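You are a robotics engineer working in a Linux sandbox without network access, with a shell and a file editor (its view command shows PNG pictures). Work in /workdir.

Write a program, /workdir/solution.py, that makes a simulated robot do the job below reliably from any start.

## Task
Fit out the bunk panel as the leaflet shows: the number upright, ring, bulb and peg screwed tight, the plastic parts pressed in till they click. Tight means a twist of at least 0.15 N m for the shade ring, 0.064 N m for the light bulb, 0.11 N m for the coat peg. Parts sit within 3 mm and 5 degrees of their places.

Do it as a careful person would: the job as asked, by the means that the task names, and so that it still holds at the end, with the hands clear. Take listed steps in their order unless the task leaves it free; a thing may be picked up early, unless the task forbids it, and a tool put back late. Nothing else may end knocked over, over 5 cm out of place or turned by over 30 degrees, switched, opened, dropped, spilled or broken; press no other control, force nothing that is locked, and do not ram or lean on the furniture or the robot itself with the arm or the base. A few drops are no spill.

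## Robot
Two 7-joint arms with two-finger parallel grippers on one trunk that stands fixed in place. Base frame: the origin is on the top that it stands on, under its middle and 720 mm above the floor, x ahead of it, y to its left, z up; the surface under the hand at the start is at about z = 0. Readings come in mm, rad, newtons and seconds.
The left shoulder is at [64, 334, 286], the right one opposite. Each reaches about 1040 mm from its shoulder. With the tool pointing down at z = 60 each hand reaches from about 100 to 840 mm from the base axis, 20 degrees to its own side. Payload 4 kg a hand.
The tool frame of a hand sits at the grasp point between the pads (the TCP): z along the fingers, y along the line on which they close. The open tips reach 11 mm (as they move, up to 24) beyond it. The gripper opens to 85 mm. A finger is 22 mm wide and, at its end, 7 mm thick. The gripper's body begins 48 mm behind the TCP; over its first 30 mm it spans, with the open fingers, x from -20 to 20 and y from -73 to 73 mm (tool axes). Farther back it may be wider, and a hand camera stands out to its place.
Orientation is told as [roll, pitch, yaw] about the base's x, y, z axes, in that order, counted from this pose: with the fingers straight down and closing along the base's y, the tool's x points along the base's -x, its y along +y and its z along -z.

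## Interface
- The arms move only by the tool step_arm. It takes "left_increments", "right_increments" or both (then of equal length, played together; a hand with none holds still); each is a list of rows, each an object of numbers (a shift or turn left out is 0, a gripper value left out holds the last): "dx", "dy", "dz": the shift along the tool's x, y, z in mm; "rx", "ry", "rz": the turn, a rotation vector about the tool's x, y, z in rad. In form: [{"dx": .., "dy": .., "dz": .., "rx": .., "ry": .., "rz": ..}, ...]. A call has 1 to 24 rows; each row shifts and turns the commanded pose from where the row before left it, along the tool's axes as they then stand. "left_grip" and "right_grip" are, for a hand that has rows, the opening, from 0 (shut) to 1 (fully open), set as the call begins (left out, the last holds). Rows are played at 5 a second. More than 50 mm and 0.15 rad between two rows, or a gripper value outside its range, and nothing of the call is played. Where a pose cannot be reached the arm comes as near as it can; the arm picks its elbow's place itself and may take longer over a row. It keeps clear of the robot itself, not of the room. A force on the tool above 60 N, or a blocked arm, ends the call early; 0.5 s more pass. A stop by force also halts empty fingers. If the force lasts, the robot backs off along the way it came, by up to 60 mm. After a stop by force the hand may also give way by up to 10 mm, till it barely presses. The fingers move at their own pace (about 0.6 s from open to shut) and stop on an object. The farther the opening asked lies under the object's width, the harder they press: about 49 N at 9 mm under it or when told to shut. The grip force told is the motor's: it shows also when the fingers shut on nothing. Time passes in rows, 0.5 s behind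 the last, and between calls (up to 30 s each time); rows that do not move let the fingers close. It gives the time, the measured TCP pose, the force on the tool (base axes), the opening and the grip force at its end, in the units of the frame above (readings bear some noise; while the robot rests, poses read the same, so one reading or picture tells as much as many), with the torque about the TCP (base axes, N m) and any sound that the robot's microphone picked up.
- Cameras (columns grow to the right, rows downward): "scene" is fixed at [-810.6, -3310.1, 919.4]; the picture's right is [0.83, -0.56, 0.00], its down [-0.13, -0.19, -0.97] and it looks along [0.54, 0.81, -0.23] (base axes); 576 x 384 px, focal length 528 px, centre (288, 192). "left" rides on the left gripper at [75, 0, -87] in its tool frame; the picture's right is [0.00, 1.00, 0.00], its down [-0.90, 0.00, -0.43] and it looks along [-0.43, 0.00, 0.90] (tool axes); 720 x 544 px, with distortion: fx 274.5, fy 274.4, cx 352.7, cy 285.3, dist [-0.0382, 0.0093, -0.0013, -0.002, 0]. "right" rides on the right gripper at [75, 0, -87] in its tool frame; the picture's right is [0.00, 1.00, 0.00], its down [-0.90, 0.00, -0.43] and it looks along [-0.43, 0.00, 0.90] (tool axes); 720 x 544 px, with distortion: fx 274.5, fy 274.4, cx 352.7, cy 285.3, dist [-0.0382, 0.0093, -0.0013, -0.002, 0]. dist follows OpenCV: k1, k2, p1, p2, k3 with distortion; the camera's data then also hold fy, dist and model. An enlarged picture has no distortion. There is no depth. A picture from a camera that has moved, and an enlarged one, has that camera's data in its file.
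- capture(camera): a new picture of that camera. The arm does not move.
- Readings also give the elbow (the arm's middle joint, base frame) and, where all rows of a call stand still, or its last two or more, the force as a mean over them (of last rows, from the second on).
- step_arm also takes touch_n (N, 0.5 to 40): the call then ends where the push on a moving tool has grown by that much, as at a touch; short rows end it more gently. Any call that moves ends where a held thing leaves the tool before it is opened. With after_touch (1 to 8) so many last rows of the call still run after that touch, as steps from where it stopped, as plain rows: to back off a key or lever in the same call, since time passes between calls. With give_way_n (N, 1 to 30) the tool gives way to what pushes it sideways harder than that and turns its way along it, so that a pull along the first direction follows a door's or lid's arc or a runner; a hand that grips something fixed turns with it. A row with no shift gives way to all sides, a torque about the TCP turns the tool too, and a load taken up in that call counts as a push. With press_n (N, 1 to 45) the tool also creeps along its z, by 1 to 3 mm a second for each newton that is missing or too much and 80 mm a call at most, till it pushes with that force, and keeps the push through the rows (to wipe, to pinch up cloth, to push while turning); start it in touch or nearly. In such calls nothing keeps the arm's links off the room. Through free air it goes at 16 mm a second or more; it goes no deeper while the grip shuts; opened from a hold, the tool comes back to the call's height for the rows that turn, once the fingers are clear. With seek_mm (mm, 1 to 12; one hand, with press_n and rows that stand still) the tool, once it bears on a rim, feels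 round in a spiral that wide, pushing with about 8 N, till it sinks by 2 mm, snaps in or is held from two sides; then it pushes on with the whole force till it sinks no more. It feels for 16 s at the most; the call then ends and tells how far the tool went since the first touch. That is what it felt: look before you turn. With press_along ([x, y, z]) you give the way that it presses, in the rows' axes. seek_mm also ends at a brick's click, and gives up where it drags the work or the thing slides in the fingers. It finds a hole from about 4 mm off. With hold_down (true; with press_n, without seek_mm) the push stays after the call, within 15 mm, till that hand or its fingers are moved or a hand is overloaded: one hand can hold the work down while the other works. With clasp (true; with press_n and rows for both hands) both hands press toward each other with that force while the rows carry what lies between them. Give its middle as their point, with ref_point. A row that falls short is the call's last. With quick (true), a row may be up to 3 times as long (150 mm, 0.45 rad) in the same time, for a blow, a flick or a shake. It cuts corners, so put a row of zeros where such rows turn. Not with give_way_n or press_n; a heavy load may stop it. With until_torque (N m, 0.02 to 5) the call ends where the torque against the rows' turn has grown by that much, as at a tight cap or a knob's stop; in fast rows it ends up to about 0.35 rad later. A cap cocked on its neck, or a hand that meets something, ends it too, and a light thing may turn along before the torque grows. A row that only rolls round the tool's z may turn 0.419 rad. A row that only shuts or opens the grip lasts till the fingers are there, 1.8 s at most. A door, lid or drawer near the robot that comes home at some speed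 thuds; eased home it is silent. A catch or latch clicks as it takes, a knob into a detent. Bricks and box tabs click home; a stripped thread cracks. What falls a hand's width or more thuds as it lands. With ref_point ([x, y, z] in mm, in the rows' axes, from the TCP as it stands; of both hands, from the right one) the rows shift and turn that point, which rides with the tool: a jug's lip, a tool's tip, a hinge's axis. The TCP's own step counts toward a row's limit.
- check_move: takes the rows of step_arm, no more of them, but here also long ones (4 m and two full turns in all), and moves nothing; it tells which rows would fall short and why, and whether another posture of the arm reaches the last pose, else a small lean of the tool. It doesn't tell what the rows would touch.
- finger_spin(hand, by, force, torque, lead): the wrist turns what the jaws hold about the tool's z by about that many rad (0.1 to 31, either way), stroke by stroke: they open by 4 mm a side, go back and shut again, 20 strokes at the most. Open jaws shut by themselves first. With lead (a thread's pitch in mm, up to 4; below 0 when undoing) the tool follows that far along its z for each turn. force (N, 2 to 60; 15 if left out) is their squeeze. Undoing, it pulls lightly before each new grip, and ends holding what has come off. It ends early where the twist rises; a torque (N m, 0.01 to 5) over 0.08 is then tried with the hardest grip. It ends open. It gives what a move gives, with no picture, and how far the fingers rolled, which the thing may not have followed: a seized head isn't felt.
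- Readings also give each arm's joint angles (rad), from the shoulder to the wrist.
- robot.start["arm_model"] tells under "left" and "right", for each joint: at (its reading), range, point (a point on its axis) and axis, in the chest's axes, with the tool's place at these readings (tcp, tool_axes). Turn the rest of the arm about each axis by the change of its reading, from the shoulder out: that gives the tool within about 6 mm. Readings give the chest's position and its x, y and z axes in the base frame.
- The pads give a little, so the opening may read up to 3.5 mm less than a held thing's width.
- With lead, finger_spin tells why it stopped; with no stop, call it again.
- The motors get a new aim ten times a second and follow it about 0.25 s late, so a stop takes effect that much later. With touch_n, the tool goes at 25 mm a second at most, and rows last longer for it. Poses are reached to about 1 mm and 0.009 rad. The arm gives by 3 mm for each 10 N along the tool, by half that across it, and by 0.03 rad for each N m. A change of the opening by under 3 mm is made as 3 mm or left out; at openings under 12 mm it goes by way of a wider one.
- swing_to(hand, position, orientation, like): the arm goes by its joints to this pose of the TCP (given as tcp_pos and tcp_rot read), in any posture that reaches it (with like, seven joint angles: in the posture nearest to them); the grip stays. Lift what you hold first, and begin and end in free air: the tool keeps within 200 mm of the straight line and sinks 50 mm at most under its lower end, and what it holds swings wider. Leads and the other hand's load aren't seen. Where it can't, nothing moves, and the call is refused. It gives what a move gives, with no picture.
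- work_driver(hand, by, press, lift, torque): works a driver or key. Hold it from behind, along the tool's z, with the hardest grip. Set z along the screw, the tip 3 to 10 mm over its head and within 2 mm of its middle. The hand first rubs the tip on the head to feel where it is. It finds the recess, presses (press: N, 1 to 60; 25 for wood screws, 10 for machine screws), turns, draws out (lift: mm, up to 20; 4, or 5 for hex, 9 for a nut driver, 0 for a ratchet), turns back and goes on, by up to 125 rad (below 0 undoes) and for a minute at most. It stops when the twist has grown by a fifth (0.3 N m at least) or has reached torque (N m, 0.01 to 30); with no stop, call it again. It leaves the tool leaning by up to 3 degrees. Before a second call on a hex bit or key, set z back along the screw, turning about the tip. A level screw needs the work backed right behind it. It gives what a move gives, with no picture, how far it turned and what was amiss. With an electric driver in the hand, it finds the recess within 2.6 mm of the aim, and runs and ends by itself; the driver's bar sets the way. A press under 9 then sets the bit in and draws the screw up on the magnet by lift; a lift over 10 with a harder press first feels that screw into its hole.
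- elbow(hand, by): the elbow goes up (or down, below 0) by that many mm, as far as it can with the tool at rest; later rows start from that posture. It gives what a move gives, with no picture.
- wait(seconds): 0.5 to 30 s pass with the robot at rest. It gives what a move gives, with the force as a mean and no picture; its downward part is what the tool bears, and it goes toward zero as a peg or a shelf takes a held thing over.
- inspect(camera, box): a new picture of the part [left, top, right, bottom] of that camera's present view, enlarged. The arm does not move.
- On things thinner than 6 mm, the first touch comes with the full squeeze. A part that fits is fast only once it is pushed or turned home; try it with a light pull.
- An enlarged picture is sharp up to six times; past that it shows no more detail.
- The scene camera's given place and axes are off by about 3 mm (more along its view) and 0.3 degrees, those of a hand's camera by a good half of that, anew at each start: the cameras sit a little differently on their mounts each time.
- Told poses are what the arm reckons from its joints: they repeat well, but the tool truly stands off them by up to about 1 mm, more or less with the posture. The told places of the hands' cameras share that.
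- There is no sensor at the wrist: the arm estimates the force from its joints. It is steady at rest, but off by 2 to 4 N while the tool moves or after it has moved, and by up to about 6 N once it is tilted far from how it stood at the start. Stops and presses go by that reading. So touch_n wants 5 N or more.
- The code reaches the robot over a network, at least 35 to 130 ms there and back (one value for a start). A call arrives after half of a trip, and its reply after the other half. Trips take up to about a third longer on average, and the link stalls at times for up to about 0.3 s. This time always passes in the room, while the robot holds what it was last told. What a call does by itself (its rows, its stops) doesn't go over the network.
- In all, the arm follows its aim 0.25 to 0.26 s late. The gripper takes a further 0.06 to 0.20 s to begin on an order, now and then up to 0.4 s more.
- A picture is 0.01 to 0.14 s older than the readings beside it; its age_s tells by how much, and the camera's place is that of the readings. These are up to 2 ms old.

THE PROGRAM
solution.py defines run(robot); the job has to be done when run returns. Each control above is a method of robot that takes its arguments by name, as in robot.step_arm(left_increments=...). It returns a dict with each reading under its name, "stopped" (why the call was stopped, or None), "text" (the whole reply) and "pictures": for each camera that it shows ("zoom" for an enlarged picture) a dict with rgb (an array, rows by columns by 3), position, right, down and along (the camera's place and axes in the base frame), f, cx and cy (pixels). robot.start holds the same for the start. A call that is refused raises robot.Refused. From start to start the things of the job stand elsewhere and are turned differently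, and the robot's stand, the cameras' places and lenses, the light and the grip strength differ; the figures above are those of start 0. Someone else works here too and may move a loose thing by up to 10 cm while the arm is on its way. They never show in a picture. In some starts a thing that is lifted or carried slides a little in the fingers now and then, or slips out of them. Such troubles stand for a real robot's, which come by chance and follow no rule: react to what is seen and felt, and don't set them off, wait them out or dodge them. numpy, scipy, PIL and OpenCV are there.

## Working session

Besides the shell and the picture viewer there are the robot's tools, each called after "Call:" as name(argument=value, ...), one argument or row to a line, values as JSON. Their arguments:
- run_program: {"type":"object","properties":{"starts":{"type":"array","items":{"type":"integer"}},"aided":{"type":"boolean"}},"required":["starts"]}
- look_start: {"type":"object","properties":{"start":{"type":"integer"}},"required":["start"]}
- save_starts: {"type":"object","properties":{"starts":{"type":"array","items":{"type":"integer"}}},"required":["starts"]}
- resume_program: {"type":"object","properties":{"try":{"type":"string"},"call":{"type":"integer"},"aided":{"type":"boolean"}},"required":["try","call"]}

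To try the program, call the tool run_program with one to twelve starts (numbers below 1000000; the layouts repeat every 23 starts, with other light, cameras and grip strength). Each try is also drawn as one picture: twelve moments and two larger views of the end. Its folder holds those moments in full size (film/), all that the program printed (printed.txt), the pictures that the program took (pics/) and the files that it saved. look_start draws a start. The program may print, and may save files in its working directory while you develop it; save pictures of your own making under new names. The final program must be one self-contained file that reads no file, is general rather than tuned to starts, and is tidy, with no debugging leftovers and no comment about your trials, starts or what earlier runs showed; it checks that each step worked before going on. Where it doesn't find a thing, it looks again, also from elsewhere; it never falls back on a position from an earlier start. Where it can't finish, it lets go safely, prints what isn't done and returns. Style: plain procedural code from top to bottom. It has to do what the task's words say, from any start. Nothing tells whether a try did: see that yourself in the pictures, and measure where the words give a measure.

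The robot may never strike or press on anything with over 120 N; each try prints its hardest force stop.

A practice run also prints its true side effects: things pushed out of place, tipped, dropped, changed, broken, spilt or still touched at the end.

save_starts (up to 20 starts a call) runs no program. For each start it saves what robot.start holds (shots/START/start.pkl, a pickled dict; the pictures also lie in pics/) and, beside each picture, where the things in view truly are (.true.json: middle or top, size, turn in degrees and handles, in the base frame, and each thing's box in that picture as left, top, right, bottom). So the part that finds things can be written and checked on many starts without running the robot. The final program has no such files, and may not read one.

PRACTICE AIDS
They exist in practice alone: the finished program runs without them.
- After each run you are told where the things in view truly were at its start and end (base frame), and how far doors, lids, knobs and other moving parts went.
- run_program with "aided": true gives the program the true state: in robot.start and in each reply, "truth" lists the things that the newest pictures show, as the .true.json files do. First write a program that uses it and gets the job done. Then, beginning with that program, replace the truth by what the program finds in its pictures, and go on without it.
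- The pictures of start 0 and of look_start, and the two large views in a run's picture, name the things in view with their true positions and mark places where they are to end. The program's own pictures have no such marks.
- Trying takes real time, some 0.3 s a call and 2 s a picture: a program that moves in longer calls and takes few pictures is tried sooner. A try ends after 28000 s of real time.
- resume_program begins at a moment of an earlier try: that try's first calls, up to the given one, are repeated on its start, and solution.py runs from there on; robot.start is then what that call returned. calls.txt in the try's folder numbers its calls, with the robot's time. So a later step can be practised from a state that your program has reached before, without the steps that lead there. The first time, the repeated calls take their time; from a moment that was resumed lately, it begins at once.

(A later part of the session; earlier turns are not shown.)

```bash
cd /workdir; cat > summ.py <<'E'
import json,pickle
T={}
for s in range(23):
    d={}
    seen={}
    for c in ['scene','left','right']:
        for t in json.load(open(f'shots/{s}/pics/000_{c}.true.json'))['things']:
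            k=(t['name'],tuple(t['centre']))
            d[k]=t
    T[s]=list(d.values())
names=sorted({t['name'] for s in T for t in T[s]})
for n in names:
    print(n)
    for s in T:
        for t in T[s]:
            if t['name']==n: print('  ',s,t['centre'],t['size'],t['yaw'],t['tilt'],t['foot_top_z'],{k:v for k,v in t.items() if k not in('name','centre','size','yaw','tilt','foot_top_z','box')} or '')
for s in T:
    d=pickle.load(open(f'shots/{s}/start.pkl','rb'))
    print(s,d['left_tcp_pos'],d['left_tcp_rot'],d['right_tcp_pos'],d['right_tcp_rot'],d['chest position'],d['pictures']['scene']['position'],d['pictures']['left']['f'])
E
python3 summ.py > summ.txt; head -c 29000 summ.txt
```

```text
bed number tile
   0 [301.0, -415.0, 12.0] [36.0, 36.0, 23.0] -104.0 0 [0.0, 23.0] 
   1 [322.0, -297.0, 12.0] [36.0, 36.0, 23.0] 59.0 0 [0.0, 23.0] 
   3 [323.0, -195.0, 12.0] [36.0, 36.0, 23.0] 21.0 0 [0.0, 23.0] 
   4 [298.0, -188.0, 12.0] [36.0, 36.0, 23.0] 177.0 0 [0.0, 23.0] 
   5 [343.0, -306.0, 12.0] [36.0, 36.0, 23.0] -65.0 0 [0.0, 23.0] 
   6 [59.0, -167.0, 12.0] [36.0, 36.0, 23.0] -92.0 0 [0.0, 23.0] 
   7 [265.0, -193.0, 12.0] [36.0, 36.0, 23.0] -75.0 0 [0.0, 23.0] 
   8 [347.0, -193.0, 12.0] [36.0, 36.0, 23.0] -131.0 0 [0.0, 23.0] 
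   9 [391.0, -232.0, 12.0] [36.0, 36.0, 23.0] -7.0 0 [0.0, 23.0] 
   10 [125.0, -593.0, 12.0] [36.0, 36.0, 23.0] 19.0 0 [0.0, 23.0] 
   11 [507.0, -37.0, 12.0] [36.0, 36.0, 23.0] 109.0 0 [0.0, 23.0] 
   12 [327.0, -570.0, 12.0] [36.0, 36.0, 23.0] 48.0 0 [0.0, 23.0] 
   13 [212.0, -677.0, 12.0] [36.0, 36.0, 23.0] 176.0 0 [0.0, 23.0] 
   14 [379.0, -517.0, 12.0] [36.0, 36.0, 23.0] -122.0 0 [0.0, 23.0] 
   15 [479.0, -332.0, 12.0] [36.0, 36.0, 23.0] 52.0 0 [0.0, 23.0] 
   16 [459.0, -223.0, 12.0] [36.0, 36.0, 23.0] -31.0 0 [0.0, 23.0] 
   17 [322.0, -308.0, 12.0] [36.0, 36.0, 23.0] 149.0 0 [0.0, 23.0] 
   18 [340.0, -299.0, 12.0] [36.0, 36.0, 23.0] -123.0 0 [0.0, 23.0] 
   19 [286.0, -120.0, 12.0] [36.0, 36.0, 23.0] -129.0 0 [0.0, 23.0] 
   20 [232.0, -490.0, 12.0] [36.0, 36.0, 23.0] -172.0 0 [0.0, 23.0] 
   21 [383.0, -269.0, 12.0] [36.0, 36.0, 23.0] -163.0 0 [0.0, 23.0] 
   22 [496.0, -255.0, 12.0] [36.0, 36.0, 23.0] 126.0 0 [0.0, 23.0] 
bulb stand
   0 [375.0, -407.0, 11.0] [48.0, 48.0, 22.0] -90.0 0 [0.0, 22.0] 
   2 [375.0, -107.0, 11.0] [48.0, 48.0, 22.0] -90.0 0 [0.0, 22.0] 
   3 [375.0, -7.0, 11.0] [48.0, 48.0, 22.0] -90.0 0 [0.0, 22.0] 
   5 [375.0, -7.0, 11.0] [48.0, 48.0, 22.0] -90.0 0 [0.0, 22.0] 
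   6 [375.0, -307.0, 11.0] [48.0, 48.0, 22.0] -90.0 0 [0.0, 22.0] 
   7 [375.0, -7.0, 11.0] [48.0, 48.0, 22.0] -90.0 0 [0.0, 22.0] 
   8 [375.0, -107.0, 11.0] [48.0, 48.0, 22.0] -90.0 0 [0.0, 22.0] 
   9 [375.0, -7.0, 11.0] [48.0, 48.0, 22.0] -90.0 0 [0.0, 22.0] 
   11 [375.0, -7.0, 11.0] [48.0, 48.0, 22.0] -90.0 0 [0.0, 22.0] 
   13 [394.0, -412.0, 11.0] [48.0, 48.0, 22.0] -104.0 0 [0.0, 22.0] 
   14 [375.0, -207.0, 11.0] [48.0, 48.0, 22.0] -90.0 0 [0.0, 22.0] 
   15 [375.0, -307.0, 11.0] [48.0, 48.0, 22.0] -90.0 0 [0.0, 22.0] 
   17 [375.0, -107.0, 11.0] [48.0, 48.0, 22.0] -90.0 0 [0.0, 22.0] 
   18 [255.0, -13.0, 11.0] [48.0, 48.0, 22.0] -110.0 0 [0.0, 22.0] 
   19 [381.0, -115.0, 11.0] [48.0, 48.0, 22.0] -76.0 0 [0.0, 22.0] 
   20 [375.0, -207.0, 11.0] [48.0, 48.0, 22.0] -90.0 0 [0.0, 22.0] 
   21 [375.0, -107.0, 11.0] [48.0, 48.0, 22.0] -90.0 0 [0.0, 22.0] 
   22 [348.0, -113.0, 11.0] [48.0, 48.0, 22.0] -55.0 0 [0.0, 22.0] 
bunk panel
   0 [343.0, -208.0, 18.0] [300.0, 200.0, 36.0] -92.0 0 [0.0, 36.0] 
   1 [300.0, 202.0, 18.0] [300.0, 200.0, 36.0] 96.0 0 [0.0, 36.0] 
   2 [241.0, 107.0, 18.0] [300.0, 200.0, 36.0] -21.0 0 [0.0, 36.0] 
   3 [295.0, 200.0, 18.0] [300.0, 200.0, 36.0] -90.0 0 [0.0, 36.0] 
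   4 [273.0, 123.0, 18.0] [300.0, 200.0, 36.0] -2.0 0 [0.0, 36.0] 
   5 [340.0, 214.0, 18.0] [300.0, 200.0, 36.0] -91.0 0 [0.0, 36.0] 
   6 [295.0, -100.0, 18.0] [300.0, 200.0, 36.0] -90.0 0 [0.0, 36.0] 
   7 [301.0, 207.0, 18.0] [300.0, 200.0, 36.0] -92.0 0 [0.0, 36.0] 
   8 [295.0, 100.0, 18.0] [300.0, 200.0, 36.0] -90.0 0 [0.0, 36.0] 
   9 [307.0, 199.0, 18.0] [300.0, 200.0, 36.0] -87.0 0 [0.0, 36.0] 
   10 [299.0, -185.0, 18.0] [300.0, 200.0, 36.0] -91.0 0 [0.0, 36.0] 
   11 [295.0, 200.0, 18.0] [300.0, 200.0, 36.0] -90.0 0 [0.0, 36.0] 
   12 [345.0, -95.0, 18.0] [300.0, 200.0, 36.0] -92.0 0 [0.0, 36.0] 
   13 [317.0, -202.0, 18.0] [300.0, 200.0, 36.0] -91.0 0 [0.0, 36.0] 
   14 [289.0, 0.0, 18.0] [300.0, 200.0, 36.0] -89.0 0 [0.0, 36.0] 
   15 [311.0, -87.0, 18.0] [300.0, 200.0, 36.0] -92.0 0 [0.0, 36.0] 
   16 [271.0, 62.0, 18.0] [300.0, 200.0, 36.0] -90.0 0 [0.0, 36.0] 
   17 [224.0, 72.0, 18.0] [300.0, 200.0, 36.0] 8.0 0 [0.0, 36.0] 
   18 [312.0, 216.0, 18.0] [300.0, 200.0, 36.0] -90.0 0 [0.0, 36.0] 
   19 [298.0, 105.0, 18.0] [300.0, 200.0, 36.0] -89.0 0 [0.0, 36.0] 
   20 [259.0, 48.0, 18.0] [300.0, 200.0, 36.0] -4.0 0 [0.0, 36.0] 
   21 [303.0, 105.0, 18.0] [300.0, 200.0, 36.0] -92.0 0 [0.0, 36.0] 
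   22 [295.0, 100.0, 18.0] [300.0, 200.0, 36.0] -90.0 0 [0.0, 36.0] 
coat peg
   0 [447.0, 141.0, 14.0] [30.0, 30.0, 40.0] -174.0 80 [-5.0, 32.0] 
   1 [417.0, 398.0, 14.0] [30.0, 30.0, 40.0] -117.0 80 [-5.0, 32.0] 
   3 [462.0, 461.0, 14.0] [30.0, 30.0, 40.0] 164.0 80 [-5.0, 32.0] 
   4 [138.0, 500.0, 14.0] [30.0, 30.0, 40.0] -98.0 80 [-5.0, 32.0] 
   5 [113.0, 561.0, 14.0] [30.0, 30.0, 40.0] -154.0 80 [-5.0, 32.0] 
   6 [407.0, 394.0, 14.0] [30.0, 30.0, 40.0] -165.0 80 [-5.0, 32.0] 
   7 [404.0, 517.0, 14.0] [30.0, 30.0, 40.0] -155.0 80 [-5.0, 32.0] 
   9 [376.0, 524.0, 14.0] [30.0, 30.0, 40.0] -20.0 80 [-5.0, 32.0] 
   10 [351.0, 63.0, 14.0] [30.0, 30.0, 40.0] -6.0 80 [-5.0, 32.0] 
   11 [527.0, 630.0, 14.0] [30.0, 30.0, 40.0] -168.0 80 [-5.0, 32.0] 
   12 [555.0, 237.0, 14.0] [30.0, 30.0, 40.0] -22.0 80 [-5.0, 32.0] 
   13 [412.0, 190.0, 14.0] [30.0, 30.0, 40.0] -38.0 80 [-5.0, 32.0] 
   15 [467.0, 231.0, 14.0] [30.0, 30.0, 40.0] 38.0 80 [-5.0, 32.0] 
   16 [437.0, 543.0, 14.0] [30.0, 30.0, 40.0] 105.0 80 [-5.0, 32.0] 
   17 [351.0, 319.0, 14.0] [30.0, 30.0, 40.0] 59.0 80 [-5.0, 32.0] 
   18 [171.0, 463.0, 14.0] [30.0, 30.0, 40.0] -122.0 80 [-5.0, 32.0] 
   20 [427.0, 280.0, 14.0] [30.0, 30.0, 40.0] -61.0 80 [-5.0, 32.0] 
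   21 [303.0, 605.0, 14.0] [30.0, 30.0, 40.0] 132.0 80 [-5.0, 32.0] 
cover plate
   0 [130.0, -550.0, 6.0] [114.0, 58.0, 12.0] 103.0 0 [0.0, 12.0] 
   1 [75.0, -195.0, 6.0] [114.0, 58.0, 12.0] -12.0 0 [0.0, 12.0] 
   2 [245.0, -270.0, 6.0] [114.0, 58.0, 12.0] 87.0 0 [0.0, 12.0] 
   3 [97.0, -172.0, 6.0] [114.0, 58.0, 12.0] 46.0 0 [0.0, 12.0] 
   4 [195.0, -338.0, 6.0] [114.0, 58.0, 12.0] -49.0 0 [0.0, 12.0] 
   5 [71.0, -160.0, 6.0] [114.0, 58.0, 12.0] 145.0 0 [0.0, 12.0] 
   6 [211.0, -504.0, 6.0] [114.0, 58.0, 12.0] -126.0 0 [0.0, 12.0] 
   7 [268.0, -91.0, 6.0] [114.0, 58.0, 12.0] 58.0 0 [0.0, 12.0] 
   8 [293.0, -411.0, 6.0] [114.0, 58.0, 12.0] 147.0 0 [0.0, 12.0] 
   9 [271.0, -275.0, 6.0] [114.0, 58.0, 12.0] -87.0 0 [0.0, 12.0] 
   10 [208.0, -614.0, 6.0] [114.0, 58.0, 12.0] -94.0 0 [0.0, 12.0] 
   11 [83.0, -175.0, 6.0] [114.0, 58.0, 12.0] -26.0 0 [0.0, 12.0] 
   12 [239.0, -333.0, 6.0] [114.0, 58.0, 12.0] -95.0 0 [0.0, 12.0] 
   13 [399.0, -689.0, 6.0] [114.0, 58.0, 12.0] -171.0 0 [0.0, 12.0] 
   14 [184.0, -287.0, 6.0] [114.0, 58.0, 12.0] -109.0 0 [0.0, 12.0] 
   15 [326.0, -551.0, 6.0] [114.0, 58.0, 12.0] 146.0 0 [0.0, 12.0] 
   16 [199.0, -413.0, 6.0] [114.0, 58.0, 12.0] 113.0 0 [0.0, 12.0] 
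   17 [188.0, -325.0, 6.0] [114.0, 58.0, 12.0] 168.0 0 [0.0, 12.0] 
   18 [132.0, -122.0, 6.0] [114.0, 58.0, 12.0] 105.0 0 [0.0, 12.0] 
   19 [293.0, -211.0, 6.0] [114.0, 58.0, 12.0] -1.0 0 [0.0, 12.0] 
   20 [296.0, -320.0, 6.0] [114.0, 58.0, 12.0] 100.0 0 [0.0, 12.0] 
   21 [200.0, -357.0, 6.0] [114.0, 58.0, 12.0] -30.0 0 [0.0, 12.0] 
   22 [236.0, -294.0, 6.0] [114.0, 58.0, 12.0] 10.0 0 [0.0, 12.0] 
lamp holder
   0 [499.0, -502.0, 24.0] [48.0, 48.0, 48.0] -171.0 0 [0.0, 48.0] 
   1 [300.0, -40.0, 24.0] [48.0, 48.0, 48.0] -69.0 0 [0.0, 48.0] 
   2 [172.0, -400.0, 24.0] [48.0, 48.0, 48.0] -68.0 0 [0.0, 48.0] 
   3 [501.0, -215.0, 24.0] [48.0, 48.0, 48.0] 163.0 0 [0.0, 48.0] 
   4 [313.0, -401.0, 24.0] [48.0, 48.0, 48.0] -81.0 0 [0.0, 48.0] 
   5 [264.0, -308.0, 24.0] [48.0, 48.0, 48.0] 118.0 0 [0.0, 48.0] 
   6 [441.0, -190.0, 24.0] [48.0, 48.0, 48.0] 7.0 0 [0.0, 48.0] 
   7 [426.0, -284.0, 24.0] [48.0, 48.0, 48.0] -116.0 0 [0.0, 48.0] 
   8 [470.0, -198.0, 24.0] [48.0, 48.0, 48.0] -108.0 0 [0.0, 48.0] 
   9 [498.0, -68.0, 24.0] [48.0, 48.0, 48.0] -124.0 0 [0.0, 48.0] 
   10 [55.0, -430.0, 24.0] [48.0, 48.0, 48.0] -20.0 0 [0.0, 48.0] 
   11 [184.0, -69.0, 24.0] [48.0, 48.0, 48.0] 38.0 0 [0.0, 48.0] 
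   12 [131.0, -198.0, 24.0] [48.0, 48.0, 48.0] 50.0 0 [0.0, 48.0] 
   13 [406.0, -501.0, 24.0] [48.0, 48.0, 48.0] 44.0 0 [0.0, 48.0] 
   14 [510.0, -262.0, 24.0] [48.0, 48.0, 48.0] 85.0 0 [0.0, 48.0] 
   15 [163.0, -569.0, 24.0] [48.0, 48.0, 48.0] 108.0 0 [0.0, 48.0] 
   16 [399.0, -151.0, 24.0] [48.0, 48.0, 48.0] -82.0 0 [0.0, 48.0] 
   17 [329.0, -180.0, 24.0] [48.0, 48.0, 48.0] 116.0 0 [0.0, 48.0] 
   18 [378.0, -131.0, 24.0] [48.0, 48.0, 48.0] -134.0 0 [0.0, 48.0] 
   19 [400.0, -198.0, 24.0] [48.0, 48.0, 48.0] -89.0 0 [0.0, 48.0] 
   20 [494.0, -274.0, 24.0] [48.0, 48.0, 48.0] 20.0 0 [0.0, 48.0] 
   21 [485.0, -197.0, 24.0] [48.0, 48.0, 48.0] -164.0 0 [0.0, 48.0] 
   22 [423.0, -132.0, 24.0] [48.0, 48.0, 48.0] -95.0 0 [0.0, 48.0] 
lamp shade
   0 [547.0, -604.0, 7.0] [57.0, 57.0, 13.0] 98.0 0 [0.0, 13.0] 
   1 [552.0, -42.0, 7.0] [57.0, 57.0, 13.0] 161.0 0 [0.0, 13.0] 
   2 [380.0, -414.0, 7.0] [57.0, 57.0, 13.0] 113.0 0 [0.0, 13.0] 
   3 [406.0, -305.0, 7.0] [57.0, 57.0, 13.0] -67.0 0 [0.0, 13.0] 
   4 [533.0, -315.0, 7.0] [57.0, 57.0, 13.0] 118.0 0 [0.0, 13.0] 
   5 [357.0, -100.0, 7.0] [57.0, 57.0, 13.0] 50.0 0 [0.0, 13.0] 
   6 [406.0, -507.0, 7.0] [57.0, 57.0, 13.0] -126.0 0 [0.0, 13.0] 
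   7 [515.0, -152.0, 7.0] [57.0, 57.0, 13.0] -146.0 0 [0.0, 13.0] 
   8 [69.0, -156.0, 7.0] [57.0, 57.0, 13.0] -142.0 0 [0.0, 13.0] 
   9 [533.0, -270.0, 7.0] [57.0, 57.0, 13.0] 49.0 0 [0.0, 13.0] 
   10 [327.0, -636.0, 7.0] [57.0, 57.0, 13.0] -134.0 0 [0.0, 13.0] 
   11 [368.0, -161.0, 7.0] [57.0, 57.0, 13.0] 62.0 0 [0.0, 13.0] 
   12 [37.0, -430.0, 7.0] [57.0, 57.0, 13.0] -179.0 0 [0.0, 13.0] 
   13 [225.0, -422.0, 7.0] [57.0, 57.0, 13.0] -150.0 0 [0.0, 13.0] 
   14 [465.0, -495.0, 7.0] [57.0, 57.0, 13.0] 81.0 0 [0.0, 13.0] 
   15 [465.0, -436.0, 7.0] [57.0, 57.0, 13.0] 156.0 0 [0.0, 13.0] 
   16 [416.0, -385.0, 7.0] [57.0, 57.0, 13.0] -164.0 0 [0.0, 13.0] 
   17 [434.0, -311.0, 7.0] [57.0, 57.0, 13.0] -60.0 0 [0.0, 13.0] 
   18 [586.0, -71.0, 7.0] [57.0, 57.0, 13.0] -166.0 0 [0.0, 13.0] 
   19 [310.0, -353.0, 7.0] [57.0, 57.0, 13.0] -4.0 0 [0.0, 13.0] 
   21 [336.0, -181.0, 7.0] [57.0, 57.0, 13.0] -9.0 0 [0.0, 13.0] 
   22 [351.0, -218.0, 7.0] [57.0, 57.0, 13.0] -176.0 0 [0.0, 13.0] 
leaflet
   2 [562.0, 179.0, 133.0] [420.0, 193.0, 265.0] -86.0 0 [0.0, 265.0] 
   3 [571.0, 187.0, 133.0] [420.0, 193.0, 265.0] -94.0 0 [0.0, 265.0] 
   4 [608.0, 132.0, 133.0] [420.0, 193.0, 265.0] -92.0 0 [0.0, 265.0] 
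   6 [581.0, -23.0, 133.0] [420.0, 193.0, 265.0] -91.0 0 [0.0, 265.0] 
   10 [573.0, -162.0, 133.0] [420.0, 193.0, 265.0] -102.0 0 [0.0, 265.0] 
   11 [611.0, 269.0, 133.0] [420.0, 193.0, 265.0] -88.0 0 [0.0, 265.0] 
   12 [598.0, -144.0, 133.0] [420.0, 193.0, 265.0] -89.0 0 [0.0, 265.0] 
   13 [559.0, -171.0, 133.0] [420.0, 193.0, 265.0] -97.0 0 [0.0, 265.0] 
   14 [570.0, 88.0, 133.0] [420.0, 193.0, 265.0] -91.0 0 [0.0, 265.0] 
   15 [602.0, -74.0, 133.0] [420.0, 193.0, 265.0] -95.0 0 [0.0, 265.0] 
   16 [523.0, 104.0, 133.0] [420.0, 193.0, 265.0] -92.0 0 [0.0, 265.0] 
   17 [582.0, 110.0, 133.0] [420.0, 193.0, 265.0] -92.0 0 [0.0, 265.0] 
   19 [602.0, 102.0, 133.0] [420.0, 193.0, 265.0] -87.0 0 [0.0, 265.0] 
   20 [576.0, 25.0, 133.0] [420.0, 193.0, 265.0] -91.0 0 [0.0, 265.0] 
   21 [570.0, 162.0, 133.0] [420.0, 193.0, 265.0] -86.0 0 [0.0, 265.0] 
   22 [593.0, 39.0, 133.0] [420.0, 193.0, 265.0] -87.0 0 [0.0, 265.0] 
light bulb
   0 [55.0, -154.0, 18.0] [45.0, 45.0, 76.0] -164.0 71 [-20.0, 56.0] 
   1 [225.0, -170.0, 18.0] [45.0, 45.0, 76.0] -95.0 71 [-16.0, 51.0] 
   2 [266.0, -146.0, 18.0] [45.0, 45.0, 76.0] -68.0 71 [-24.0, 59.0] 
   4 [291.0, -35.0, 18.0] [45.0, 45.0, 76.0] 148.0 71 [-16.0, 51.0] 
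   5 [349.0, -199.0, 18.0] [45.0, 45.0, 76.0] 126.0 71 [-23.0, 58.0] 
   6 [499.0, -368.0, 18.0] [45.0, 45.0, 76.0] 75.0 71 [-24.0, 59.0] 
   7 [124.0, 118.0, 18.0] [45.0, 45.0, 76.0] -13.0 71 [-24.0, 59.0] 
   8 [259.0, -126.0, 18.0] [45.0, 45.0, 76.0] -120.0 71 [-16.0, 51.0] 
   9 [249.0, -115.0, 18.0] [45.0, 45.0, 76.0] 80.0 71 [-16.0, 51.0] 
   10 [209.0, -387.0, 18.0] [45.0, 45.0, 76.0] 114.0 71 [-24.0, 60.0] 
   11 [267.0, -21.0, 18.0] [45.0, 45.0, 76.0] -90.0 71 [-16.0, 51.0] 
   12 [445.0, -315.0, 18.0] [45.0, 45.0, 76.0] 74.0 71 [-16.0, 51.0] 
   13 [394.0, -412.0, 42.0] [45.0, 45.0, 76.0] -104.0 0 [4.0, 80.0] 
   14 [320.0, -270.0, 18.0] [45.0, 45.0, 76.0] 86.0 71 [-24.0, 59.0] 
   15 [86.0, -428.0, 18.0] [45.0, 45.0, 76.0] 42.0 71 [-16.0, 51.0] 
   16 [330.0, -405.0, 18.0] [45.0, 45.0, 76.0] 30.0 71 [-23.0, 58.0] 
   17 [446.0, -140.0, 18.0] [45.0, 45.0, 76.0] 82.0 71 [-16.0, 51.0] 
   18 [303.0, -25.0, 25.0] [45.0, 45.0, 76.0] 3.0 98 [-3.0, 53.0] 
   19 [441.0, -99.0, 17.0] [45.0, 45.0, 76.0] 38.0 72 [-21.0, 55.0] 
   20 [392.0, -111.0, 18.0] [45.0, 45.0, 76.0] 86.0 71 [-16.0, 51.0] 
   21 [420.0, -101.0, 17.0] [45.0, 45.0, 76.0] -57.0 72 [-21.0, 55.0] 
   22 [348.0, -113.0, 42.0] [45.0, 45.0, 76.0] -55.0 0 [4.0, 80.0] 
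module frame
   0 [295.0, -553.0, 9.0] [108.0, 54.0, 17.0] -3.0 0 [0.0, 17.0] 
   1 [123.0, -62.0, 9.0] [108.0, 54.0, 17.0] -151.0 0 [0.0, 17.0] 
   2 [119.0, -127.0, 9.0] [108.0, 54.0, 17.0] -62.0 0 [0.0, 17.0] 
   3 [164.0, -27.0, 9.0] [108.0, 54.0, 17.0] 59.0 0 [0.0, 17.0] 
   4 [200.0, -172.0, 9.0] [108.0, 54.0, 17.0] -131.0 0 [0.0, 17.0] 
   5 [119.0, 86.0, 9.0] [108.0, 54.0, 17.0] -114.0 0 [0.0, 17.0] 
   6 [95.0, -481.0, 9.0] [108.0, 54.0, 17.0] 80.0 0 [0.0, 17.0] 
   7 [13.0, -146.0, 9.0] [108.0, 54.0, 17.0] -80.0 0 [0.0, 17.0] 
   8 [101.0, 66.0, 9.0] [108.0, 54.0, 17.0] 85.0 0 [0.0, 17.0] 
   9 [56.0, -151.0, 9.0] [108.0, 54.0, 17.0] -28.0 0 [0.0, 17.0] 
   10 [449.0, -639.0, 9.0] [108.0, 54.0, 17.0] -79.0 0 [0.0, 17.0] 
   12 [280.0, -483.0, 9.0] [108.0, 54.0, 17.0] -14.0 0 [0.0, 17.0] 
   13 [104.0, -447.0, 9.0] [108.0, 54.0, 17.0] -164.0 0 [0.0, 17.0] 
   14 [199.0, -400.0, 9.0] [108.0, 54.0, 17.0] 179.0 0 [0.0, 17.0] 
   15 [213.0, -333.0, 9.0] [108.0, 54.0, 17.0] -87.0 0 [0.0, 17.0] 
   16 [186.0, -189.0, 9.0] [108.0, 54.0, 17.0] -91.0 0 [0.0, 17.0] 
   17 [222.0, -136.0, 9.0] [108.0, 54.0, 17.0] -89.0 0 [0.0, 17.0] 
   18 [254.0, -146.0, 9.0] [108.0, 54.0, 17.0] 9.0 0 [0.0, 17.0] 
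   19 [67.0, -170.0, 9.0] [108.0, 54.0, 17.0] 48.0 0 [0.0, 17.0] 
   20 [239.0, -163.0, 9.0] [108.0, 54.0, 17.0] -23.0 0 [0.0, 17.0] 
   21 [223.0, -182.0, 9.0] [108.0, 54.0, 17.0] -89.0 0 [0.0, 17.0] 
phone ledge
   0 [239.0, 122.0, 38.0] [230.0, 9.0, 68.0] -71.0 0 [4.0, 72.0] 
   1 [316.0, 506.0, 38.0] [230.0, 9.0, 68.0] -86.0 0 [4.0, 72.0] 
   2 [307.0, 453.0, 38.0] [230.0, 9.0, 68.0] -86.0 0 [4.0, 72.0] 
   3 [281.0, 521.0, 38.0] [230.0, 9.0, 68.0] -80.0 0 [4.0, 72.0] 
   4 [402.0, 381.0, 38.0] [230.0, 9.0, 68.0] -106.0 0 [4.0, 72.0] 
   5 [373.0, 551.0, 38.0] [230.0, 9.0, 68.0] -85.0 0 [4.0, 72.0] 
   6 [292.0, 202.0, 38.0] [230.0, 9.0, 68.0] -95.0 0 [4.0, 72.0] 
   7 [323.0, 509.0, 38.0] [230.0, 9.0, 68.0] -89.0 0 [4.0, 72.0] 
   8 [381.0, 416.0, 38.0] [230.0, 9.0, 68.0] -76.0 0 [4.0, 72.0] 
   9 [236.0, 530.0, 38.0] [230.0, 9.0, 68.0] -96.0 0 [4.0, 72.0] 
   10 [252.0, 117.0, 38.0] [230.0, 9.0, 68.0] -90.0 0 [4.0, 72.0] 
   11 [263.0, 497.0, 38.0] [230.0, 9.0, 68.0] -95.0 0 [4.0, 72.0] 
   12 [311.0, 205.0, 38.0] [230.0, 9.0, 68.0] -108.0 0 [4.0, 72.0] 
   14 [272.0, 332.0, 38.0] [230.0, 9.0, 68.0] -95.0 0 [4.0, 72.0] 
   16 [284.0, 366.0, 38.0] [230.0, 9.0, 68.0] -105.0 0 [4.0, 72.0] 
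   17 [272.0, 390.0, 38.0] [230.0, 9.0, 68.0] -95.0 0 [4.0, 72.0] 
   18 [386.0, 513.0, 38.0] [230.0, 9.0, 68.0] -99.0 0 [4.0, 72.0] 
   19 [323.0, 412.0, 38.0] [230.0, 9.0, 68.0] -91.0 0 [4.0, 72.0] 
   20 [341.0, 303.0, 38.0] [230.0, 9.0, 68.0] -88.0 0 [4.0, 72.0] 
   21 [271.0, 401.0, 38.0] [230.0, 9.0, 68.0] -98.0 0 [4.0, 72.0] 
   22 [345.0, 389.0, 38.0] [230.0, 9.0, 68.0] -90.0 0 [4.0, 72.0] 
shade ring
   0 [298.0, 297.0, 11.0] [35.0, 37.0, 22.0] -37.0 0 [0.0, 22.0] 
   1 [105.0, 687.0, 11.0] [35.0, 37.0, 22.0] 124.0 0 [0.0, 22.0] 
   2 [321.0, 650.0, 11.0] [35.0, 37.0, 22.0] -2.0 0 [0.0, 22.0] 
   3 [517.0, 590.0, 11.0] [35.0, 37.0, 22.0] -102.0 0 [0.0, 22.0] 
   4 [61.0, 493.0, 11.0] [35.0, 37.0, 22.0] -168.0 0 [0.0, 22.0] 
   5 [435.0, 735.0, 11.0] [35.0, 37.0, 22.0] 23.0 0 [0.0, 22.0] 
   7 [81.0, 569.0, 11.0] [35.0, 37.0, 22.0] 166.0 0 [0.0, 22.0] 
   8 [496.0, 595.0, 11.0] [35.0, 37.0, 22.0] -96.0 0 [0.0, 22.0] 
   9 [492.0, 703.0, 11.0] [35.0, 37.0, 22.0] 87.0 0 [0.0, 22.0] 
   10 [311.0, 281.0, 11.0] [35.0, 37.0, 22.0] 153.0 0 [0.0, 22.0] 
   11 [263.0, 698.0, 11.0] [35.0, 37.0, 22.0] -117.0 0 [0.0, 22.0] 
   12 [405.0, 445.0, 11.0] [35.0, 37.0, 22.0] -86.0 0 [0.0, 22.0] 
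   13 [341.0, 300.0, 11.0] [35.0, 37.0, 22.0] 80.0 0 [0.0, 22.0] 
   14 [356.0, 488.0, 11.0] [35.0, 37.0, 22.0] -76.0 0 [0.0, 22.0] 
   16 [436.0, 443.0, 11.0] [35.0, 37.0, 22.0] 14.0 0 [0.0, 22.0] 
   17 [437.0, 483.0, 11.0] [35.0, 37.0, 22.0] 79.0 0 [0.0, 22.0] 
   18 [207.0, 594.0, 11.0] [35.0, 37.0, 22.0] -162.0 0 [0.0, 22.0] 
   19 [432.0, 371.0, 11.0] [35.0, 37.0, 22.0] -159.0 0 [0.0, 22.0] 
   20 [408.0, 444.0, 11.0] [35.0, 37.0, 22.0] -8.0 0 [0.0, 22.0] 
   22 [483.0, 339.0, 11.0] [35.0, 37.0, 22.0] -49.0 0 [0.0, 22.0] 
shelf bracket
   0 [131.0, 159.0, 40.0] [9.0, 64.0, 71.0] -71.0 0 [4.0, 75.0] 
   0 [157.0, 83.0, 40.0] [9.0, 64.0, 71.0] -71.0 0 [4.0, 75.0] 
   1 [221.0, 570.0, 40.0] [9.0, 64.0, 71.0] -86.0 0 [4.0, 75.0] 
   1 [227.0, 490.0, 40.0] [9.0, 64.0, 71.0] -86.0 0 [4.0, 75.0] 
   2 [213.0, 517.0, 40.0] [9.0, 64.0, 71.0] -86.0 0 [4.0, 75.0] 
   2 [218.0, 437.0, 40.0] [9.0, 64.0, 71.0] -86.0 0 [4.0, 75.0] 
   3 [194.0, 495.0, 40.0] [9.0, 64.0, 71.0] -80.0 0 [4.0, 75.0] 
   4 [334.0, 472.0, 40.0] [9.0, 64.0, 71.0] -106.0 0 [4.0, 75.0] 
   4 [312.0, 396.0, 40.0] [9.0, 64.0, 71.0] -106.0 0 [4.0, 75.0] 
   5 [278.0, 614.0, 40.0] [9.0, 64.0, 71.0] -85.0 0 [4.0, 75.0] 
   5 [284.0, 534.0, 40.0] [9.0, 64.0, 71.0] -85.0 0 [4.0, 75.0] 
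   6 [209.0, 280.0, 40.0] [9.0, 64.0, 71.0] -95.0 0 [4.0, 75.0] 
   6 [202.0, 200.0, 40.0] [9.0, 64.0, 71.0] -95.0 0 [4.0, 75.0] 
   7 [231.0, 577.0, 40.0] [9.0, 64.0, 71.0] -89.0 0 [4.0, 75.0] 
   7 [233.0, 497.0, 40.0] [9.0, 64.0, 71.0] -89.0 0 [4.0, 75.0] 
   8 [277.0, 463.0, 40.0] [9.0, 64.0, 71.0] -76.0 0 [4.0, 75.0] 
   8 [296.0, 385.0, 40.0] [9.0, 64.0, 71.0] -76.0 0 [4.0, 75.0] 
   9 [154.0, 609.0, 40.0] [9.0, 64.0, 71.0] -96.0 0 [4.0, 75.0] 
   10 [162.0, 188.0, 40.0] [9.0, 64.0, 71.0] -90.0 0 [4.0, 75.0] 
   10 [161.0, 108.0, 40.0] [9.0, 64.0, 71.0] -90.0 0 [4.0, 75.0] 
   11 [180.0, 575.0, 40.0] [9.0, 64.0, 71.0] -95.0 0 [4.0, 75.0] 
   11 [172.0, 495.0, 40.0] [9.0, 64.0, 71.0] -95.0 0 [4.0, 75.0] 
   12 [247.0, 299.0, 40.0] [9.0, 64.0, 71.0] -108.0 0 [4.0, 75.0] 
   12 [222.0, 223.0, 40.0] [9.0, 64.0, 71.0] -108.0 0 [4.0, 75.0] 
   13 [210.0, 189.0, 40.0] [9.0, 64.0, 71.0] -121.0 0 [4.0, 75.0] 
   13 [170.0, 120.0, 40.0] [9.0, 64.0, 71.0] -121.0 0 [4.0, 75.0] 
   14 [188.0, 410.0, 40.0] [9.0, 64.0, 71.0] -95.0 0 [4.0, 75.0] 
   14 [181.0, 330.0, 40.0] [9.0, 64.0, 71.0] -95.0 0 [4.0, 75.0] 
   15 [217.0, 276.0, 40.0] [9.0, 64.0, 71.0] -92.0 0 [4.0, 75.0] 
   15 [214.0, 196.0, 40.0] [9.0, 64.0, 71.0] -92.0 0 [4.0, 75.0] 
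   16 [214.0, 457.0, 40.0] [9.0, 64.0, 71.0] -105.0 0 [4.0, 75.0] 
   16 [194.0, 379.0, 40.0] [9.0, 64.0, 71.0] -105.0 0 [4.0, 75.0] 
   17 [189.0, 468.0, 40.0] [9.0, 64.0, 71.0] -95.0 0 [4.0, 75.0] 
   17 [181.0, 389.0, 40.0] [9.0, 64.0, 71.0] -95.0 0 [4.0, 75.0] 
   18 [309.0, 597.0, 40.0] [9.0, 64.0, 71.0] -99.0 0 [4.0, 75.0] 
   18 [296.0, 518.0, 40.0] [9.0, 64.0, 71.0] -99.0 0 [4.0, 75.0] 
   19 [234.0, 483.0, 40.0] [9.0, 64.0, 71.0] -91.0 0 [4.0, 75.0] 
   19 [233.0, 403.0, 40.0] [9.0, 64.0, 71.0] -91.0 0 [4.0, 75.0] 
   20 [248.0, 369.0, 40.0] [9.0, 64.0, 71.0] -88.0 0 [4.0, 75.0] 
   20 [251.0, 289.0, 40.0] [9.0, 64.0, 71.0] -88.0 0 [4.0, 75.0] 
   21 [191.0, 483.0, 40.0] [9.0, 64.0, 71.0] -98.0 0 [4.0, 75.0] 
   21 [180.0, 404.0, 40.0] [9.0, 64.0, 71.0] -98.0 0 [4.0, 75.0] 
   22 [256.0, 459.0, 40.0] [9.0, 64.0, 71.0] -90.0 0 [4.0, 75.0] 
   22 [255.0, 379.0, 40.0] [9.0, 64.0, 71.0] -90.0 0 [4.0, 75.0] 
slim port module
   0 [159.0, -398.0, 12.0] [24.0, 32.0, 30.0] -115.0 90 [0.0, 24.0] 
   1 [145.0, 56.0, 12.0] [24.0, 32.0, 30.0] 88.0 90 [0.0, 24.0] 
   2 [527.0, -232.0, 12.0] [24.0, 32.0, 30.0] -63.0 90 [0.0, 24.0] 
   3 [303.0, -112.0, 12.0] [24.0, 32.0, 30.0] -34.0 90 [0.0, 24.0] 
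   4 [440.0, -103.0, 12.0] [24.0, 32.0, 30.0] 6.0 90 [0.0, 24.0] 
   5 [185.0, -103.0, 12.0] [24.0, 32.0, 30.0] -156.0 90 [0.0, 24.0] 
   6 [388.0, -406.0, 12.0] [24.0, 32.0, 30.0] -96.0 90 [0.0, 24.0] 
   7 [136.0, -236.0, 12.0] [24.0, 32.0, 30.0] -120.0 90 [0.0, 24.0] 
   8 [154.0, -129.0, 12.0] [24.0, 32.0, 30.0] -72.0 90 [0.0, 24.0] 
   9 [135.0, 175.0, 12.0] [24.0, 32.0, 30.0] 128.0 90 [0.0, 24.0] 
   10 [152.0, -120.0, 12.0] [24.0, 32.0, 30.0] -83.0 90 [0.0, 24.0] 
   11 [441.0, -88.0, 12.0] [24.0, 32.0, 30.0] 1.0 90 [0.0, 24.0] 
   12 [180.0, -39.0, 12.0] [24.0, 32.0, 30.0] -3.0 90 [0.0, 24.0] 
   13 [22.0, -533.0, 12.0] [24.0, 32.0, 30.0] 156.0 90 [0.0, 24.0] 
   16 [107.0, -206.0, 12.0] [24.0, 32.0, 30.0] -46.0 90 [0.0, 24.0] 
   17 [294.0, -108.0, 12.0] [24.0, 32.0, 30.0] 11.0 90 [0.0, 24.0] 
   18 [396.0, -205.0, 12.0] [24.0, 32.0, 30.0] 178.0 90 [0.0, 24.0] 
   19 [470.0, -227.0, 12.0] [24.0, 32.0, 30.0] 7.0 90 [0.0, 24.0] 
   20 [425.0, -415.0, 12.0] [24.0, 32.0, 30.0] -8.0 90 [0.0, 24.0] 
   21 [39.0, -103.0, 12.0] [24.0, 32.0, 30.0] 82.0 90 [0.0, 24.0] 
   22 [109.0, 107.0, 12.0] [24.0, 32.0, 30.0] 101.0 90 [0.0, 24.0] 
slotted block
   1 [266.0, 502.0, 9.0] [244.0, 144.0, 18.0] -86.0 0 [0.0, 18.0] 
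   2 [257.0, 450.0, 9.0] [244.0, 144.0, 18.0] -86.0 0 [0.0, 18.0] 
   3 [232.0, 512.0, 9.0] [244.0, 144.0, 18.0] -80.0 0 [0.0, 18.0] 
   7 [273.0, 508.0, 9.0] [244.0, 144.0, 18.0] -89.0 0 [0.0, 18.0] 
   8 [333.0, 404.0, 9.0] [244.0, 144.0, 18.0] -76.0 0 [0.0, 18.0] 
   9 [186.0, 536.0, 9.0] [244.0, 144.0, 18.0] -96.0 0 [0.0, 18.0] 
   14 [222.0, 337.0, 9.0] [244.0, 144.0, 18.0] -95.0 0 [0.0, 18.0] 
   15 [255.0, 205.0, 9.0] [244.0, 144.0, 18.0] -92.0 0 [0.0, 18.0] 
   22 [295.0, 389.0, 9.0] [244.0, 144.0, 18.0] -90.0 0 [0.0, 18.0] 
touch switch module
   0 [329.0, -698.0, 12.0] [24.0, 32.0, 30.0] -82.0 90 [0.0, 24.0] 
   1 [399.0, -221.0, 12.0] [24.0, 32.0, 30.0] 41.0 90 [0.0, 24.0] 
   2 [354.0, -181.0, 12.0] [24.0, 32.0, 30.0] -179.0 90 [0.0, 24.0] 
   3 [256.0, 7.0, 12.0] [24.0, 32.0, 30.0] 55.0 90 [0.0, 24.0] 
   4 [205.0, -35.0, 12.0] [24.0, 32.0, 30.0] -2.0 90 [0.0, 24.0] 
   5 [280.0, -64.0, 12.0] [24.0, 32.0, 30.0] -80.0 90 [0.0, 24.0] 
   6 [198.0, -305.0, 12.0] [24.0, 32.0, 30.0] 164.0 90 [0.0, 24.0] 
   7 [157.0, 15.0, 12.0] [24.0, 32.0, 30.0] -93.0 90 [0.0, 24.0] 
   8 [235.0, -226.0, 12.0] [24.0, 32.0, 30.0] -5.0 90 [0.0, 24.0] 
   9 [106.0, 31.0, 12.0] [24.0, 32.0, 30.0] -85.0 90 [0.0, 24.0] 
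   10 [472.0, -486.0, 12.0] [24.0, 32.0, 30.0] -18.0 90 [0.0, 24.0] 
   11 [450.0, 119.0, 12.0] [24.0, 32.0, 30.0] 66.0 90 [0.0, 24.0] 
   12 [325.0, -382.0, 12.0] [24.0, 32.0, 30.0] -1.0 90 [0.0, 24.0] 
   13 [489.0, -562.0, 12.0] [24.0, 32.0, 30.0] 5.0 90 [0.0, 24.0] 
   14 [333.0, -416.0, 12.0] [24.0, 32.0, 30.0] -117.0 90 [0.0, 24.0] 
   16 [62.0, -94.0, 12.0] [24.0, 32.0, 30.0] 54.0 90 [0.0, 24.0] 
   18 [464.0, -269.0, 12.0] [24.0, 32.0, 30.0] 152.0 90 [0.0, 24.0] 
   19 [551.0, -305.0, 12.0] [24.0, 32.0, 30.0] 104.0 90 [0.0, 24.0] 
   20 [161.0, -392.0, 12.0] [24.0, 32.0, 30.0] 12.0 90 [0.0, 24.0] 
   21 [123.0, 71.0, 12.0] [24.0, 32.0, 30.0] 57.0 90 [0.0, 24.0] 
   22 [377.0, -323.0, 12.0] [24.0, 32.0, 30.0] 172.0 90 [0.0, 24.0] 
wide port module
   0 [406.0, -665.0, 12.0] [24.0, 32.0, 30.0] -70.0 90 [0.0, 24.0] 
   1 [295.0, -115.0, 12.0] [24.0, 32.0, 30.0] 72.0 90 [0.0, 24.0] 
   2 [509.0, -77.0, 12.0] [24.0, 32.0, 30.0] 31.0 90 [0.0, 24.0] 
   3 [561.0, -89.0, 12.0] [24.0, 32.0, 30.0] -28.0 90 [0.0, 24.0] 
   4 [446.0, -250.0, 12.0] [24.0, 32.0, 30.0] 4.0 90 [0.0, 24.0] 
   5 [114.0, -68.0, 12.0] [24.0, 32.0, 30.0] -41.0 90 [0.0, 24.0] 
   6 [263.0, -305.0, 15.0] [24.0, 32.0, 30.0] -63.0 0 [0.0, 30.0] 
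   8 [433.0, 34.0, 12.0] [24.0, 32.0, 30.0] 104.0 90 [0.0, 24.0] 
   9 [428.0, -95.0, 12.0] [24.0, 32.0, 30.0] 77.0 90 [0.0, 24.0] 
   10 [331.0, -485.0, 12.0] [24.0, 32.0, 30.0] -170.0 90 [0.0, 24.0] 
   11 [365.0, -78.0, 12.0] [24.0, 32.0, 30.0] 112.0 90 [0.0, 24.0] 
   12 [414.0, -437.0, 12.0] [24.0, 32.0, 30.0] 4.0 90 [0.0, 24.0] 
   14 [60.0, -83.0, 12.0] [24.0, 32.0, 30.0] -153.0 90 [0.0, 24.0] 
   16 [6.0, -213.0, 12.0] [24.0, 32.0, 30.0] 56.0 90 [0.0, 24.0] 
   17 [154.0, -173.0, 12.0] [24.0, 32.0, 30.0] -71.0 90 [0.0, 24.0] 
   18 [167.0, 131.0, 12.0] [24.0, 32.0, 30.0] -41.0 90 [0.0, 24.0] 
   19 [124.0, 78.0, 12.0] [24.0, 32.0, 30.0] 8.0 90 [0.0, 24.0] 
   20 [403.0, -295.0, 12.0] [24.0, 32.0, 30.0] 165.0 90 [0.0, 24.0] 
   21 [144.0, -23.0, 12.0] [24.0, 32.0, 30.0] -51.0 90 [0.0, 24.0] 
   22 [422.0, -251.0, 12.0] [24.0, 32.0, 30.0] 62.0 90 [0.0, 24.0] 
0 [375.7, -21.0, 258.1] [0.0, 0.0, 0.0] [389.4, -510.6, 309.8] [-0.002, 0.002, 0.0] [-0.1, 0.1, 285.8] [ -810.6 -3310.1   919.4] 274.5
1 [428.7, 530.0, 287.0] [-0.002, 0.002, 0.0] [375.0, 31.4, 334.9] [0.0, 0.0, 0.0] [-0.1, 0.0, 285.8] [-108.6   24.3  800.6] 274.5
2 [378.3, 542.1, 339.4] [-0.002, -0.002, 0.002] [374.5, 36.4, 272.5] [0.0, 0.0, 0.0] [0.1, -0.1, 286.0] [ -778.2 -2831.6  1355.3] 274.5
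3 [426.7, 589.5, 261.4] [0.002, -0.002, 0.002] [375.3, 27.3, 291.4] [0.002, 0.0, 0.0] [-0.1, 0.0, 285.8] [-1246.3 -2226.   1624.7] 274.5
4 [431.7, 645.7, 317.7] [0.0, 0.0, 0.0] [370.4, 64.5, 278.5] [0.0, 0.0, 0.002] [-0.1, 0.0, 285.7] [-609.9 2746.3  756.9] 274.5
5 [209.4, 781.4, 266.2] [0.0, 0.002, 0.002] [373.6, 44.8, 319.0] [0.0, 0.0, 0.0] [-0.1, 0.0, 285.8] [-105.4   11.7  800. ] 274.5
6 [453.7, 75.2, 352.8] [0.0, 0.0, 0.0] [410.9, -356.2, 301.3] [0.0, -0.002, 0.0] [-0.0, 0.0, 285.9] [-1176.2 -2701.   1497.2] 274.5
7 [460.8, 594.7, 281.1] [0.0, 0.0, 0.0] [372.7, 50.7, 319.4] [0.0, 0.0, 0.0] [0.1, -0.0, 285.8] [-104.9   19.3  801.9] 274.5
8 [431.5, 330.6, 302.0] [0.0, -0.002, 0.002] [375.9, -13.1, 314.0] [0.0, 0.0, 0.002] [-0.0, -0.0, 285.7] [ -851.7 -2091.1   925.6] 274.5
9 [409.1, 600.4, 325.1] [0.0, 0.0, 0.0] [376.4, 0.9, 320.2] [0.002, 0.0, 0.0] [0.2, -0.0, 285.6] [-108.1   24.7  801.1] 274.5
10 [542.5, -36.7, 308.4] [0.0, 0.0, 0.0] [207.9, -781.7, 258.0] [0.0, 0.0, 0.0] [-0.2, 0.0, 285.9] [-1230.7 -1884.   1160.4] 274.5
11 [416.5, 469.0, 279.1] [0.0, 0.0, 0.0] [373.0, 47.4, 312.9] [0.0, 0.0, 0.0] [0.2, 0.2, 285.7] [ -688.1 -2254.2   706.3] 274.5
12 [448.9, 98.2, 278.6] [0.001, 0.0, 0.0] [508.6, -362.9, 298.8] [-0.002, 0.0, 0.002] [-0.1, -0.0, 285.8] [-98.3  -7.8 805.1] 274.5
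13 [542.9, -18.0, 299.1] [-0.001, 0.0, 0.0] [435.1, -584.1, 315.5] [0.0, 0.003, 0.0] [-0.2, -0.0, 285.8] [ -899.8 -2303.5  1169.3] 274.5
14 [465.8, 280.2, 295.1] [-0.002, -0.002, 0.0] [539.5, -215.4, 247.8] [0.0, 0.0, 0.0] [0.2, 0.2, 285.9] [-1070.5 -2878.9   919.9] 274.5
15 [540.4, 56.7, 311.6] [0.0, 0.0, 0.0] [455.3, -553.2, 257.5] [0.0, 0.0, 0.002] [-0.1, -0.1, 285.8] [-1182.6 -2958.   1031.1] 274.5
16 [490.3, 390.9, 243.3] [0.0, -0.002, 0.0] [374.6, -31.9, 294.0] [-0.002, -0.002, 0.0] [0.0, 0.1, 285.6] [-98.5  -1.3 804.4] 274.5
17 [498.6, 499.4, 269.9] [0.0, 0.0, 0.0] [376.0, 11.8, 249.5] [0.0, 0.0, 0.002] [0.0, -0.1, 285.8] [-425.  1997.4 1062.9] 274.5
18 [396.8, 524.4, 340.4] [0.0, -0.004, 0.0] [370.3, 66.5, 273.4] [0.002, 0.0, 0.0] [-0.0, 0.1, 285.8] [ -799.1 -2822.   1193.1] 274.5
19 [543.7, 397.4, 256.7] [0.0, 0.0, 0.0] [373.9, -38.7, 296.8] [0.0, 0.0, 0.0] [-0.0, -0.1, 285.6] [-105.4   12.1  800. ] 274.5
20 [466.3, 279.1, 335.3] [0.0, 0.0, 0.0] [444.1, -120.5, 262.2] [0.0, 0.0, 0.0] [-0.2, 0.2, 285.8] [-487.1 1919.8  784.8] 274.5
21 [426.2, 459.8, 334.1] [0.0, 0.0, 0.0] [375.7, 24.3, 286.3] [0.0, 0.0, 0.0] [-0.0, 0.1, 285.7] [-101.2   17.3  804.4] 274.5
22 [465.7, 279.9, 284.4] [0.0, 0.002, 0.0] [536.3, -86.8, 281.0] [0.0, 0.002, -0.002] [0.2, 0.1, 285.8] [ -682.8 -2949.4  1146.1] 274.5
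```

```bash
cd /workdir; tail -23 summ.txt; mkdir -p v; python3 -c "
import cv2,numpy as np
for k,ss in enumerate([(1,2,3),(4,5,6)]):
    rows=[np.hstack([cv2.imread(f'shots/{s}/pics/000_{c}.png') for c in ['right','left']]) for s in ss]
    cv2.imwrite(f'v/m{k}.png',np.vstack(rows))
"
```

```text
0 [375.7, -21.0, 258.1] [0.0, 0.0, 0.0] [389.4, -510.6, 309.8] [-0.002, 0.002, 0.0] [-0.1, 0.1, 285.8] [ -810.6 -3310.1   919.4] 274.5
1 [428.7, 530.0, 287.0] [-0.002, 0.002, 0.0] [375.0, 31.4, 334.9] [0.0, 0.0, 0.0] [-0.1, 0.0, 285.8] [-108.6   24.3  800.6] 274.5
2 [378.3, 542.1, 339.4] [-0.002, -0.002, 0.002] [374.5, 36.4, 272.5] [0.0, 0.0, 0.0] [0.1, -0.1, 286.0] [ -778.2 -2831.6  1355.3] 274.5
3 [426.7, 589.5, 261.4] [0.002, -0.002, 0.002] [375.3, 27.3, 291.4] [0.002, 0.0, 0.0] [-0.1, 0.0, 285.8] [-1246.3 -2226.   1624.7] 274.5
4 [431.7, 645.7, 317.7] [0.0, 0.0, 0.0] [370.4, 64.5, 278.5] [0.0, 0.0, 0.002] [-0.1, 0.0, 285.7] [-609.9 2746.3  756.9] 274.5
5 [209.4, 781.4, 266.2] [0.0, 0.002, 0.002] [373.6, 44.8, 319.0] [0.0, 0.0, 0.0] [-0.1, 0.0, 285.8] [-105.4   11.7  800. ] 274.5
6 [453.7, 75.2, 352.8] [0.0, 0.0, 0.0] [410.9, -356.2, 301.3] [0.0, -0.002, 0.0] [-0.0, 0.0, 285.9] [-1176.2 -2701.   1497.2] 274.5
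7 [460.8, 594.7, 281.1] [0.0, 0.0, 0.0] [372.7, 50.7, 319.4] [0.0, 0.0, 0.0] [0.1, -0.0, 285.8] [-104.9   19.3  801.9] 274.5
8 [431.5, 330.6, 302.0] [0.0, -0.002, 0.002] [375.9, -13.1, 314.0] [0.0, 0.0, 0.002] [-0.0, -0.0, 285.7] [ -851.7 -2091.1   925.6] 274.5
9 [409.1, 600.4, 325.1] [0.0, 0.0, 0.0] [376.4, 0.9, 320.2] [0.002, 0.0, 0.0] [0.2, -0.0, 285.6] [-108.1   24.7  801.1] 274.5
10 [542.5, -36.7, 308.4] [0.0, 0.0, 0.0] [207.9, -781.7, 258.0] [0.0, 0.0, 0.0] [-0.2, 0.0, 285.9] [-1230.7 -1884.   1160.4] 274.5
11 [416.5, 469.0, 279.1] [0.0, 0.0, 0.0] [373.0, 47.4, 312.9] [0.0, 0.0, 0.0] [0.2, 0.2, 285.7] [ -688.1 -2254.2   706.3] 274.5
12 [448.9, 98.2, 278.6] [0.001, 0.0, 0.0] [508.6, -362.9, 298.8] [-0.002, 0.0, 0.002] [-0.1, -0.0, 285.8] [-98.3  -7.8 805.1] 274.5
13 [542.9, -18.0, 299.1] [-0.001, 0.0, 0.0] [435.1, -584.1, 315.5] [0.0, 0.003, 0.0] [-0.2, -0.0, 285.8] [ -899.8 -2303.5  1169.3] 274.5
14 [465.8, 280.2, 295.1] [-0.002, -0.002, 0.0] [539.5, -215.4, 247.8] [0.0, 0.0, 0.0] [0.2, 0.2, 285.9] [-1070.5 -2878.9   919.9] 274.5
15 [540.4, 56.7, 311.6] [0.0, 0.0, 0.0] [455.3, -553.2, 257.5] [0.0, 0.0, 0.002] [-0.1, -0.1, 285.8] [-1182.6 -2958.   1031.1] 274.5
16 [490.3, 390.9, 243.3] [0.0, -0.002, 0.0] [374.6, -31.9, 294.0] [-0.002, -0.002, 0.0] [0.0, 0.1, 285.6] [-98.5  -1.3 804.4] 274.5
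17 [498.6, 499.4, 269.9] [0.0, 0.0, 0.0] [376.0, 11.8, 249.5] [0.0, 0.0, 0.002] [0.0, -0.1, 285.8] [-425.  1997.4 1062.9] 274.5
18 [396.8, 524.4, 340.4] [0.0, -0.004, 0.0] [370.3, 66.5, 273.4] [0.002, 0.0, 0.0] [-0.0, 0.1, 285.8] [ -799.1 -2822.   1193.1] 274.5
19 [543.7, 397.4, 256.7] [0.0, 0.0, 0.0] [373.9, -38.7, 296.8] [0.0, 0.0, 0.0] [-0.0, -0.1, 285.6] [-105.4   12.1  800. ] 274.5
20 [466.3, 279.1, 335.3] [0.0, 0.0, 0.0] [444.1, -120.5, 262.2] [0.0, 0.0, 0.0] [-0.2, 0.2, 285.8] [-487.1 1919.8  784.8] 274.5
21 [426.2, 459.8, 334.1] [0.0, 0.0, 0.0] [375.7, 24.3, 286.3] [0.0, 0.0, 0.0] [-0.0, 0.1, 285.7] [-101.2   17.3  804.4] 274.5
22 [465.7, 279.9, 284.4] [0.0, 0.002, 0.0] [536.3, -86.8, 281.0] [0.0, 0.002, -0.002] [0.2, 0.1, 285.8] [ -682.8 -2949.4  1146.1] 274.5
```

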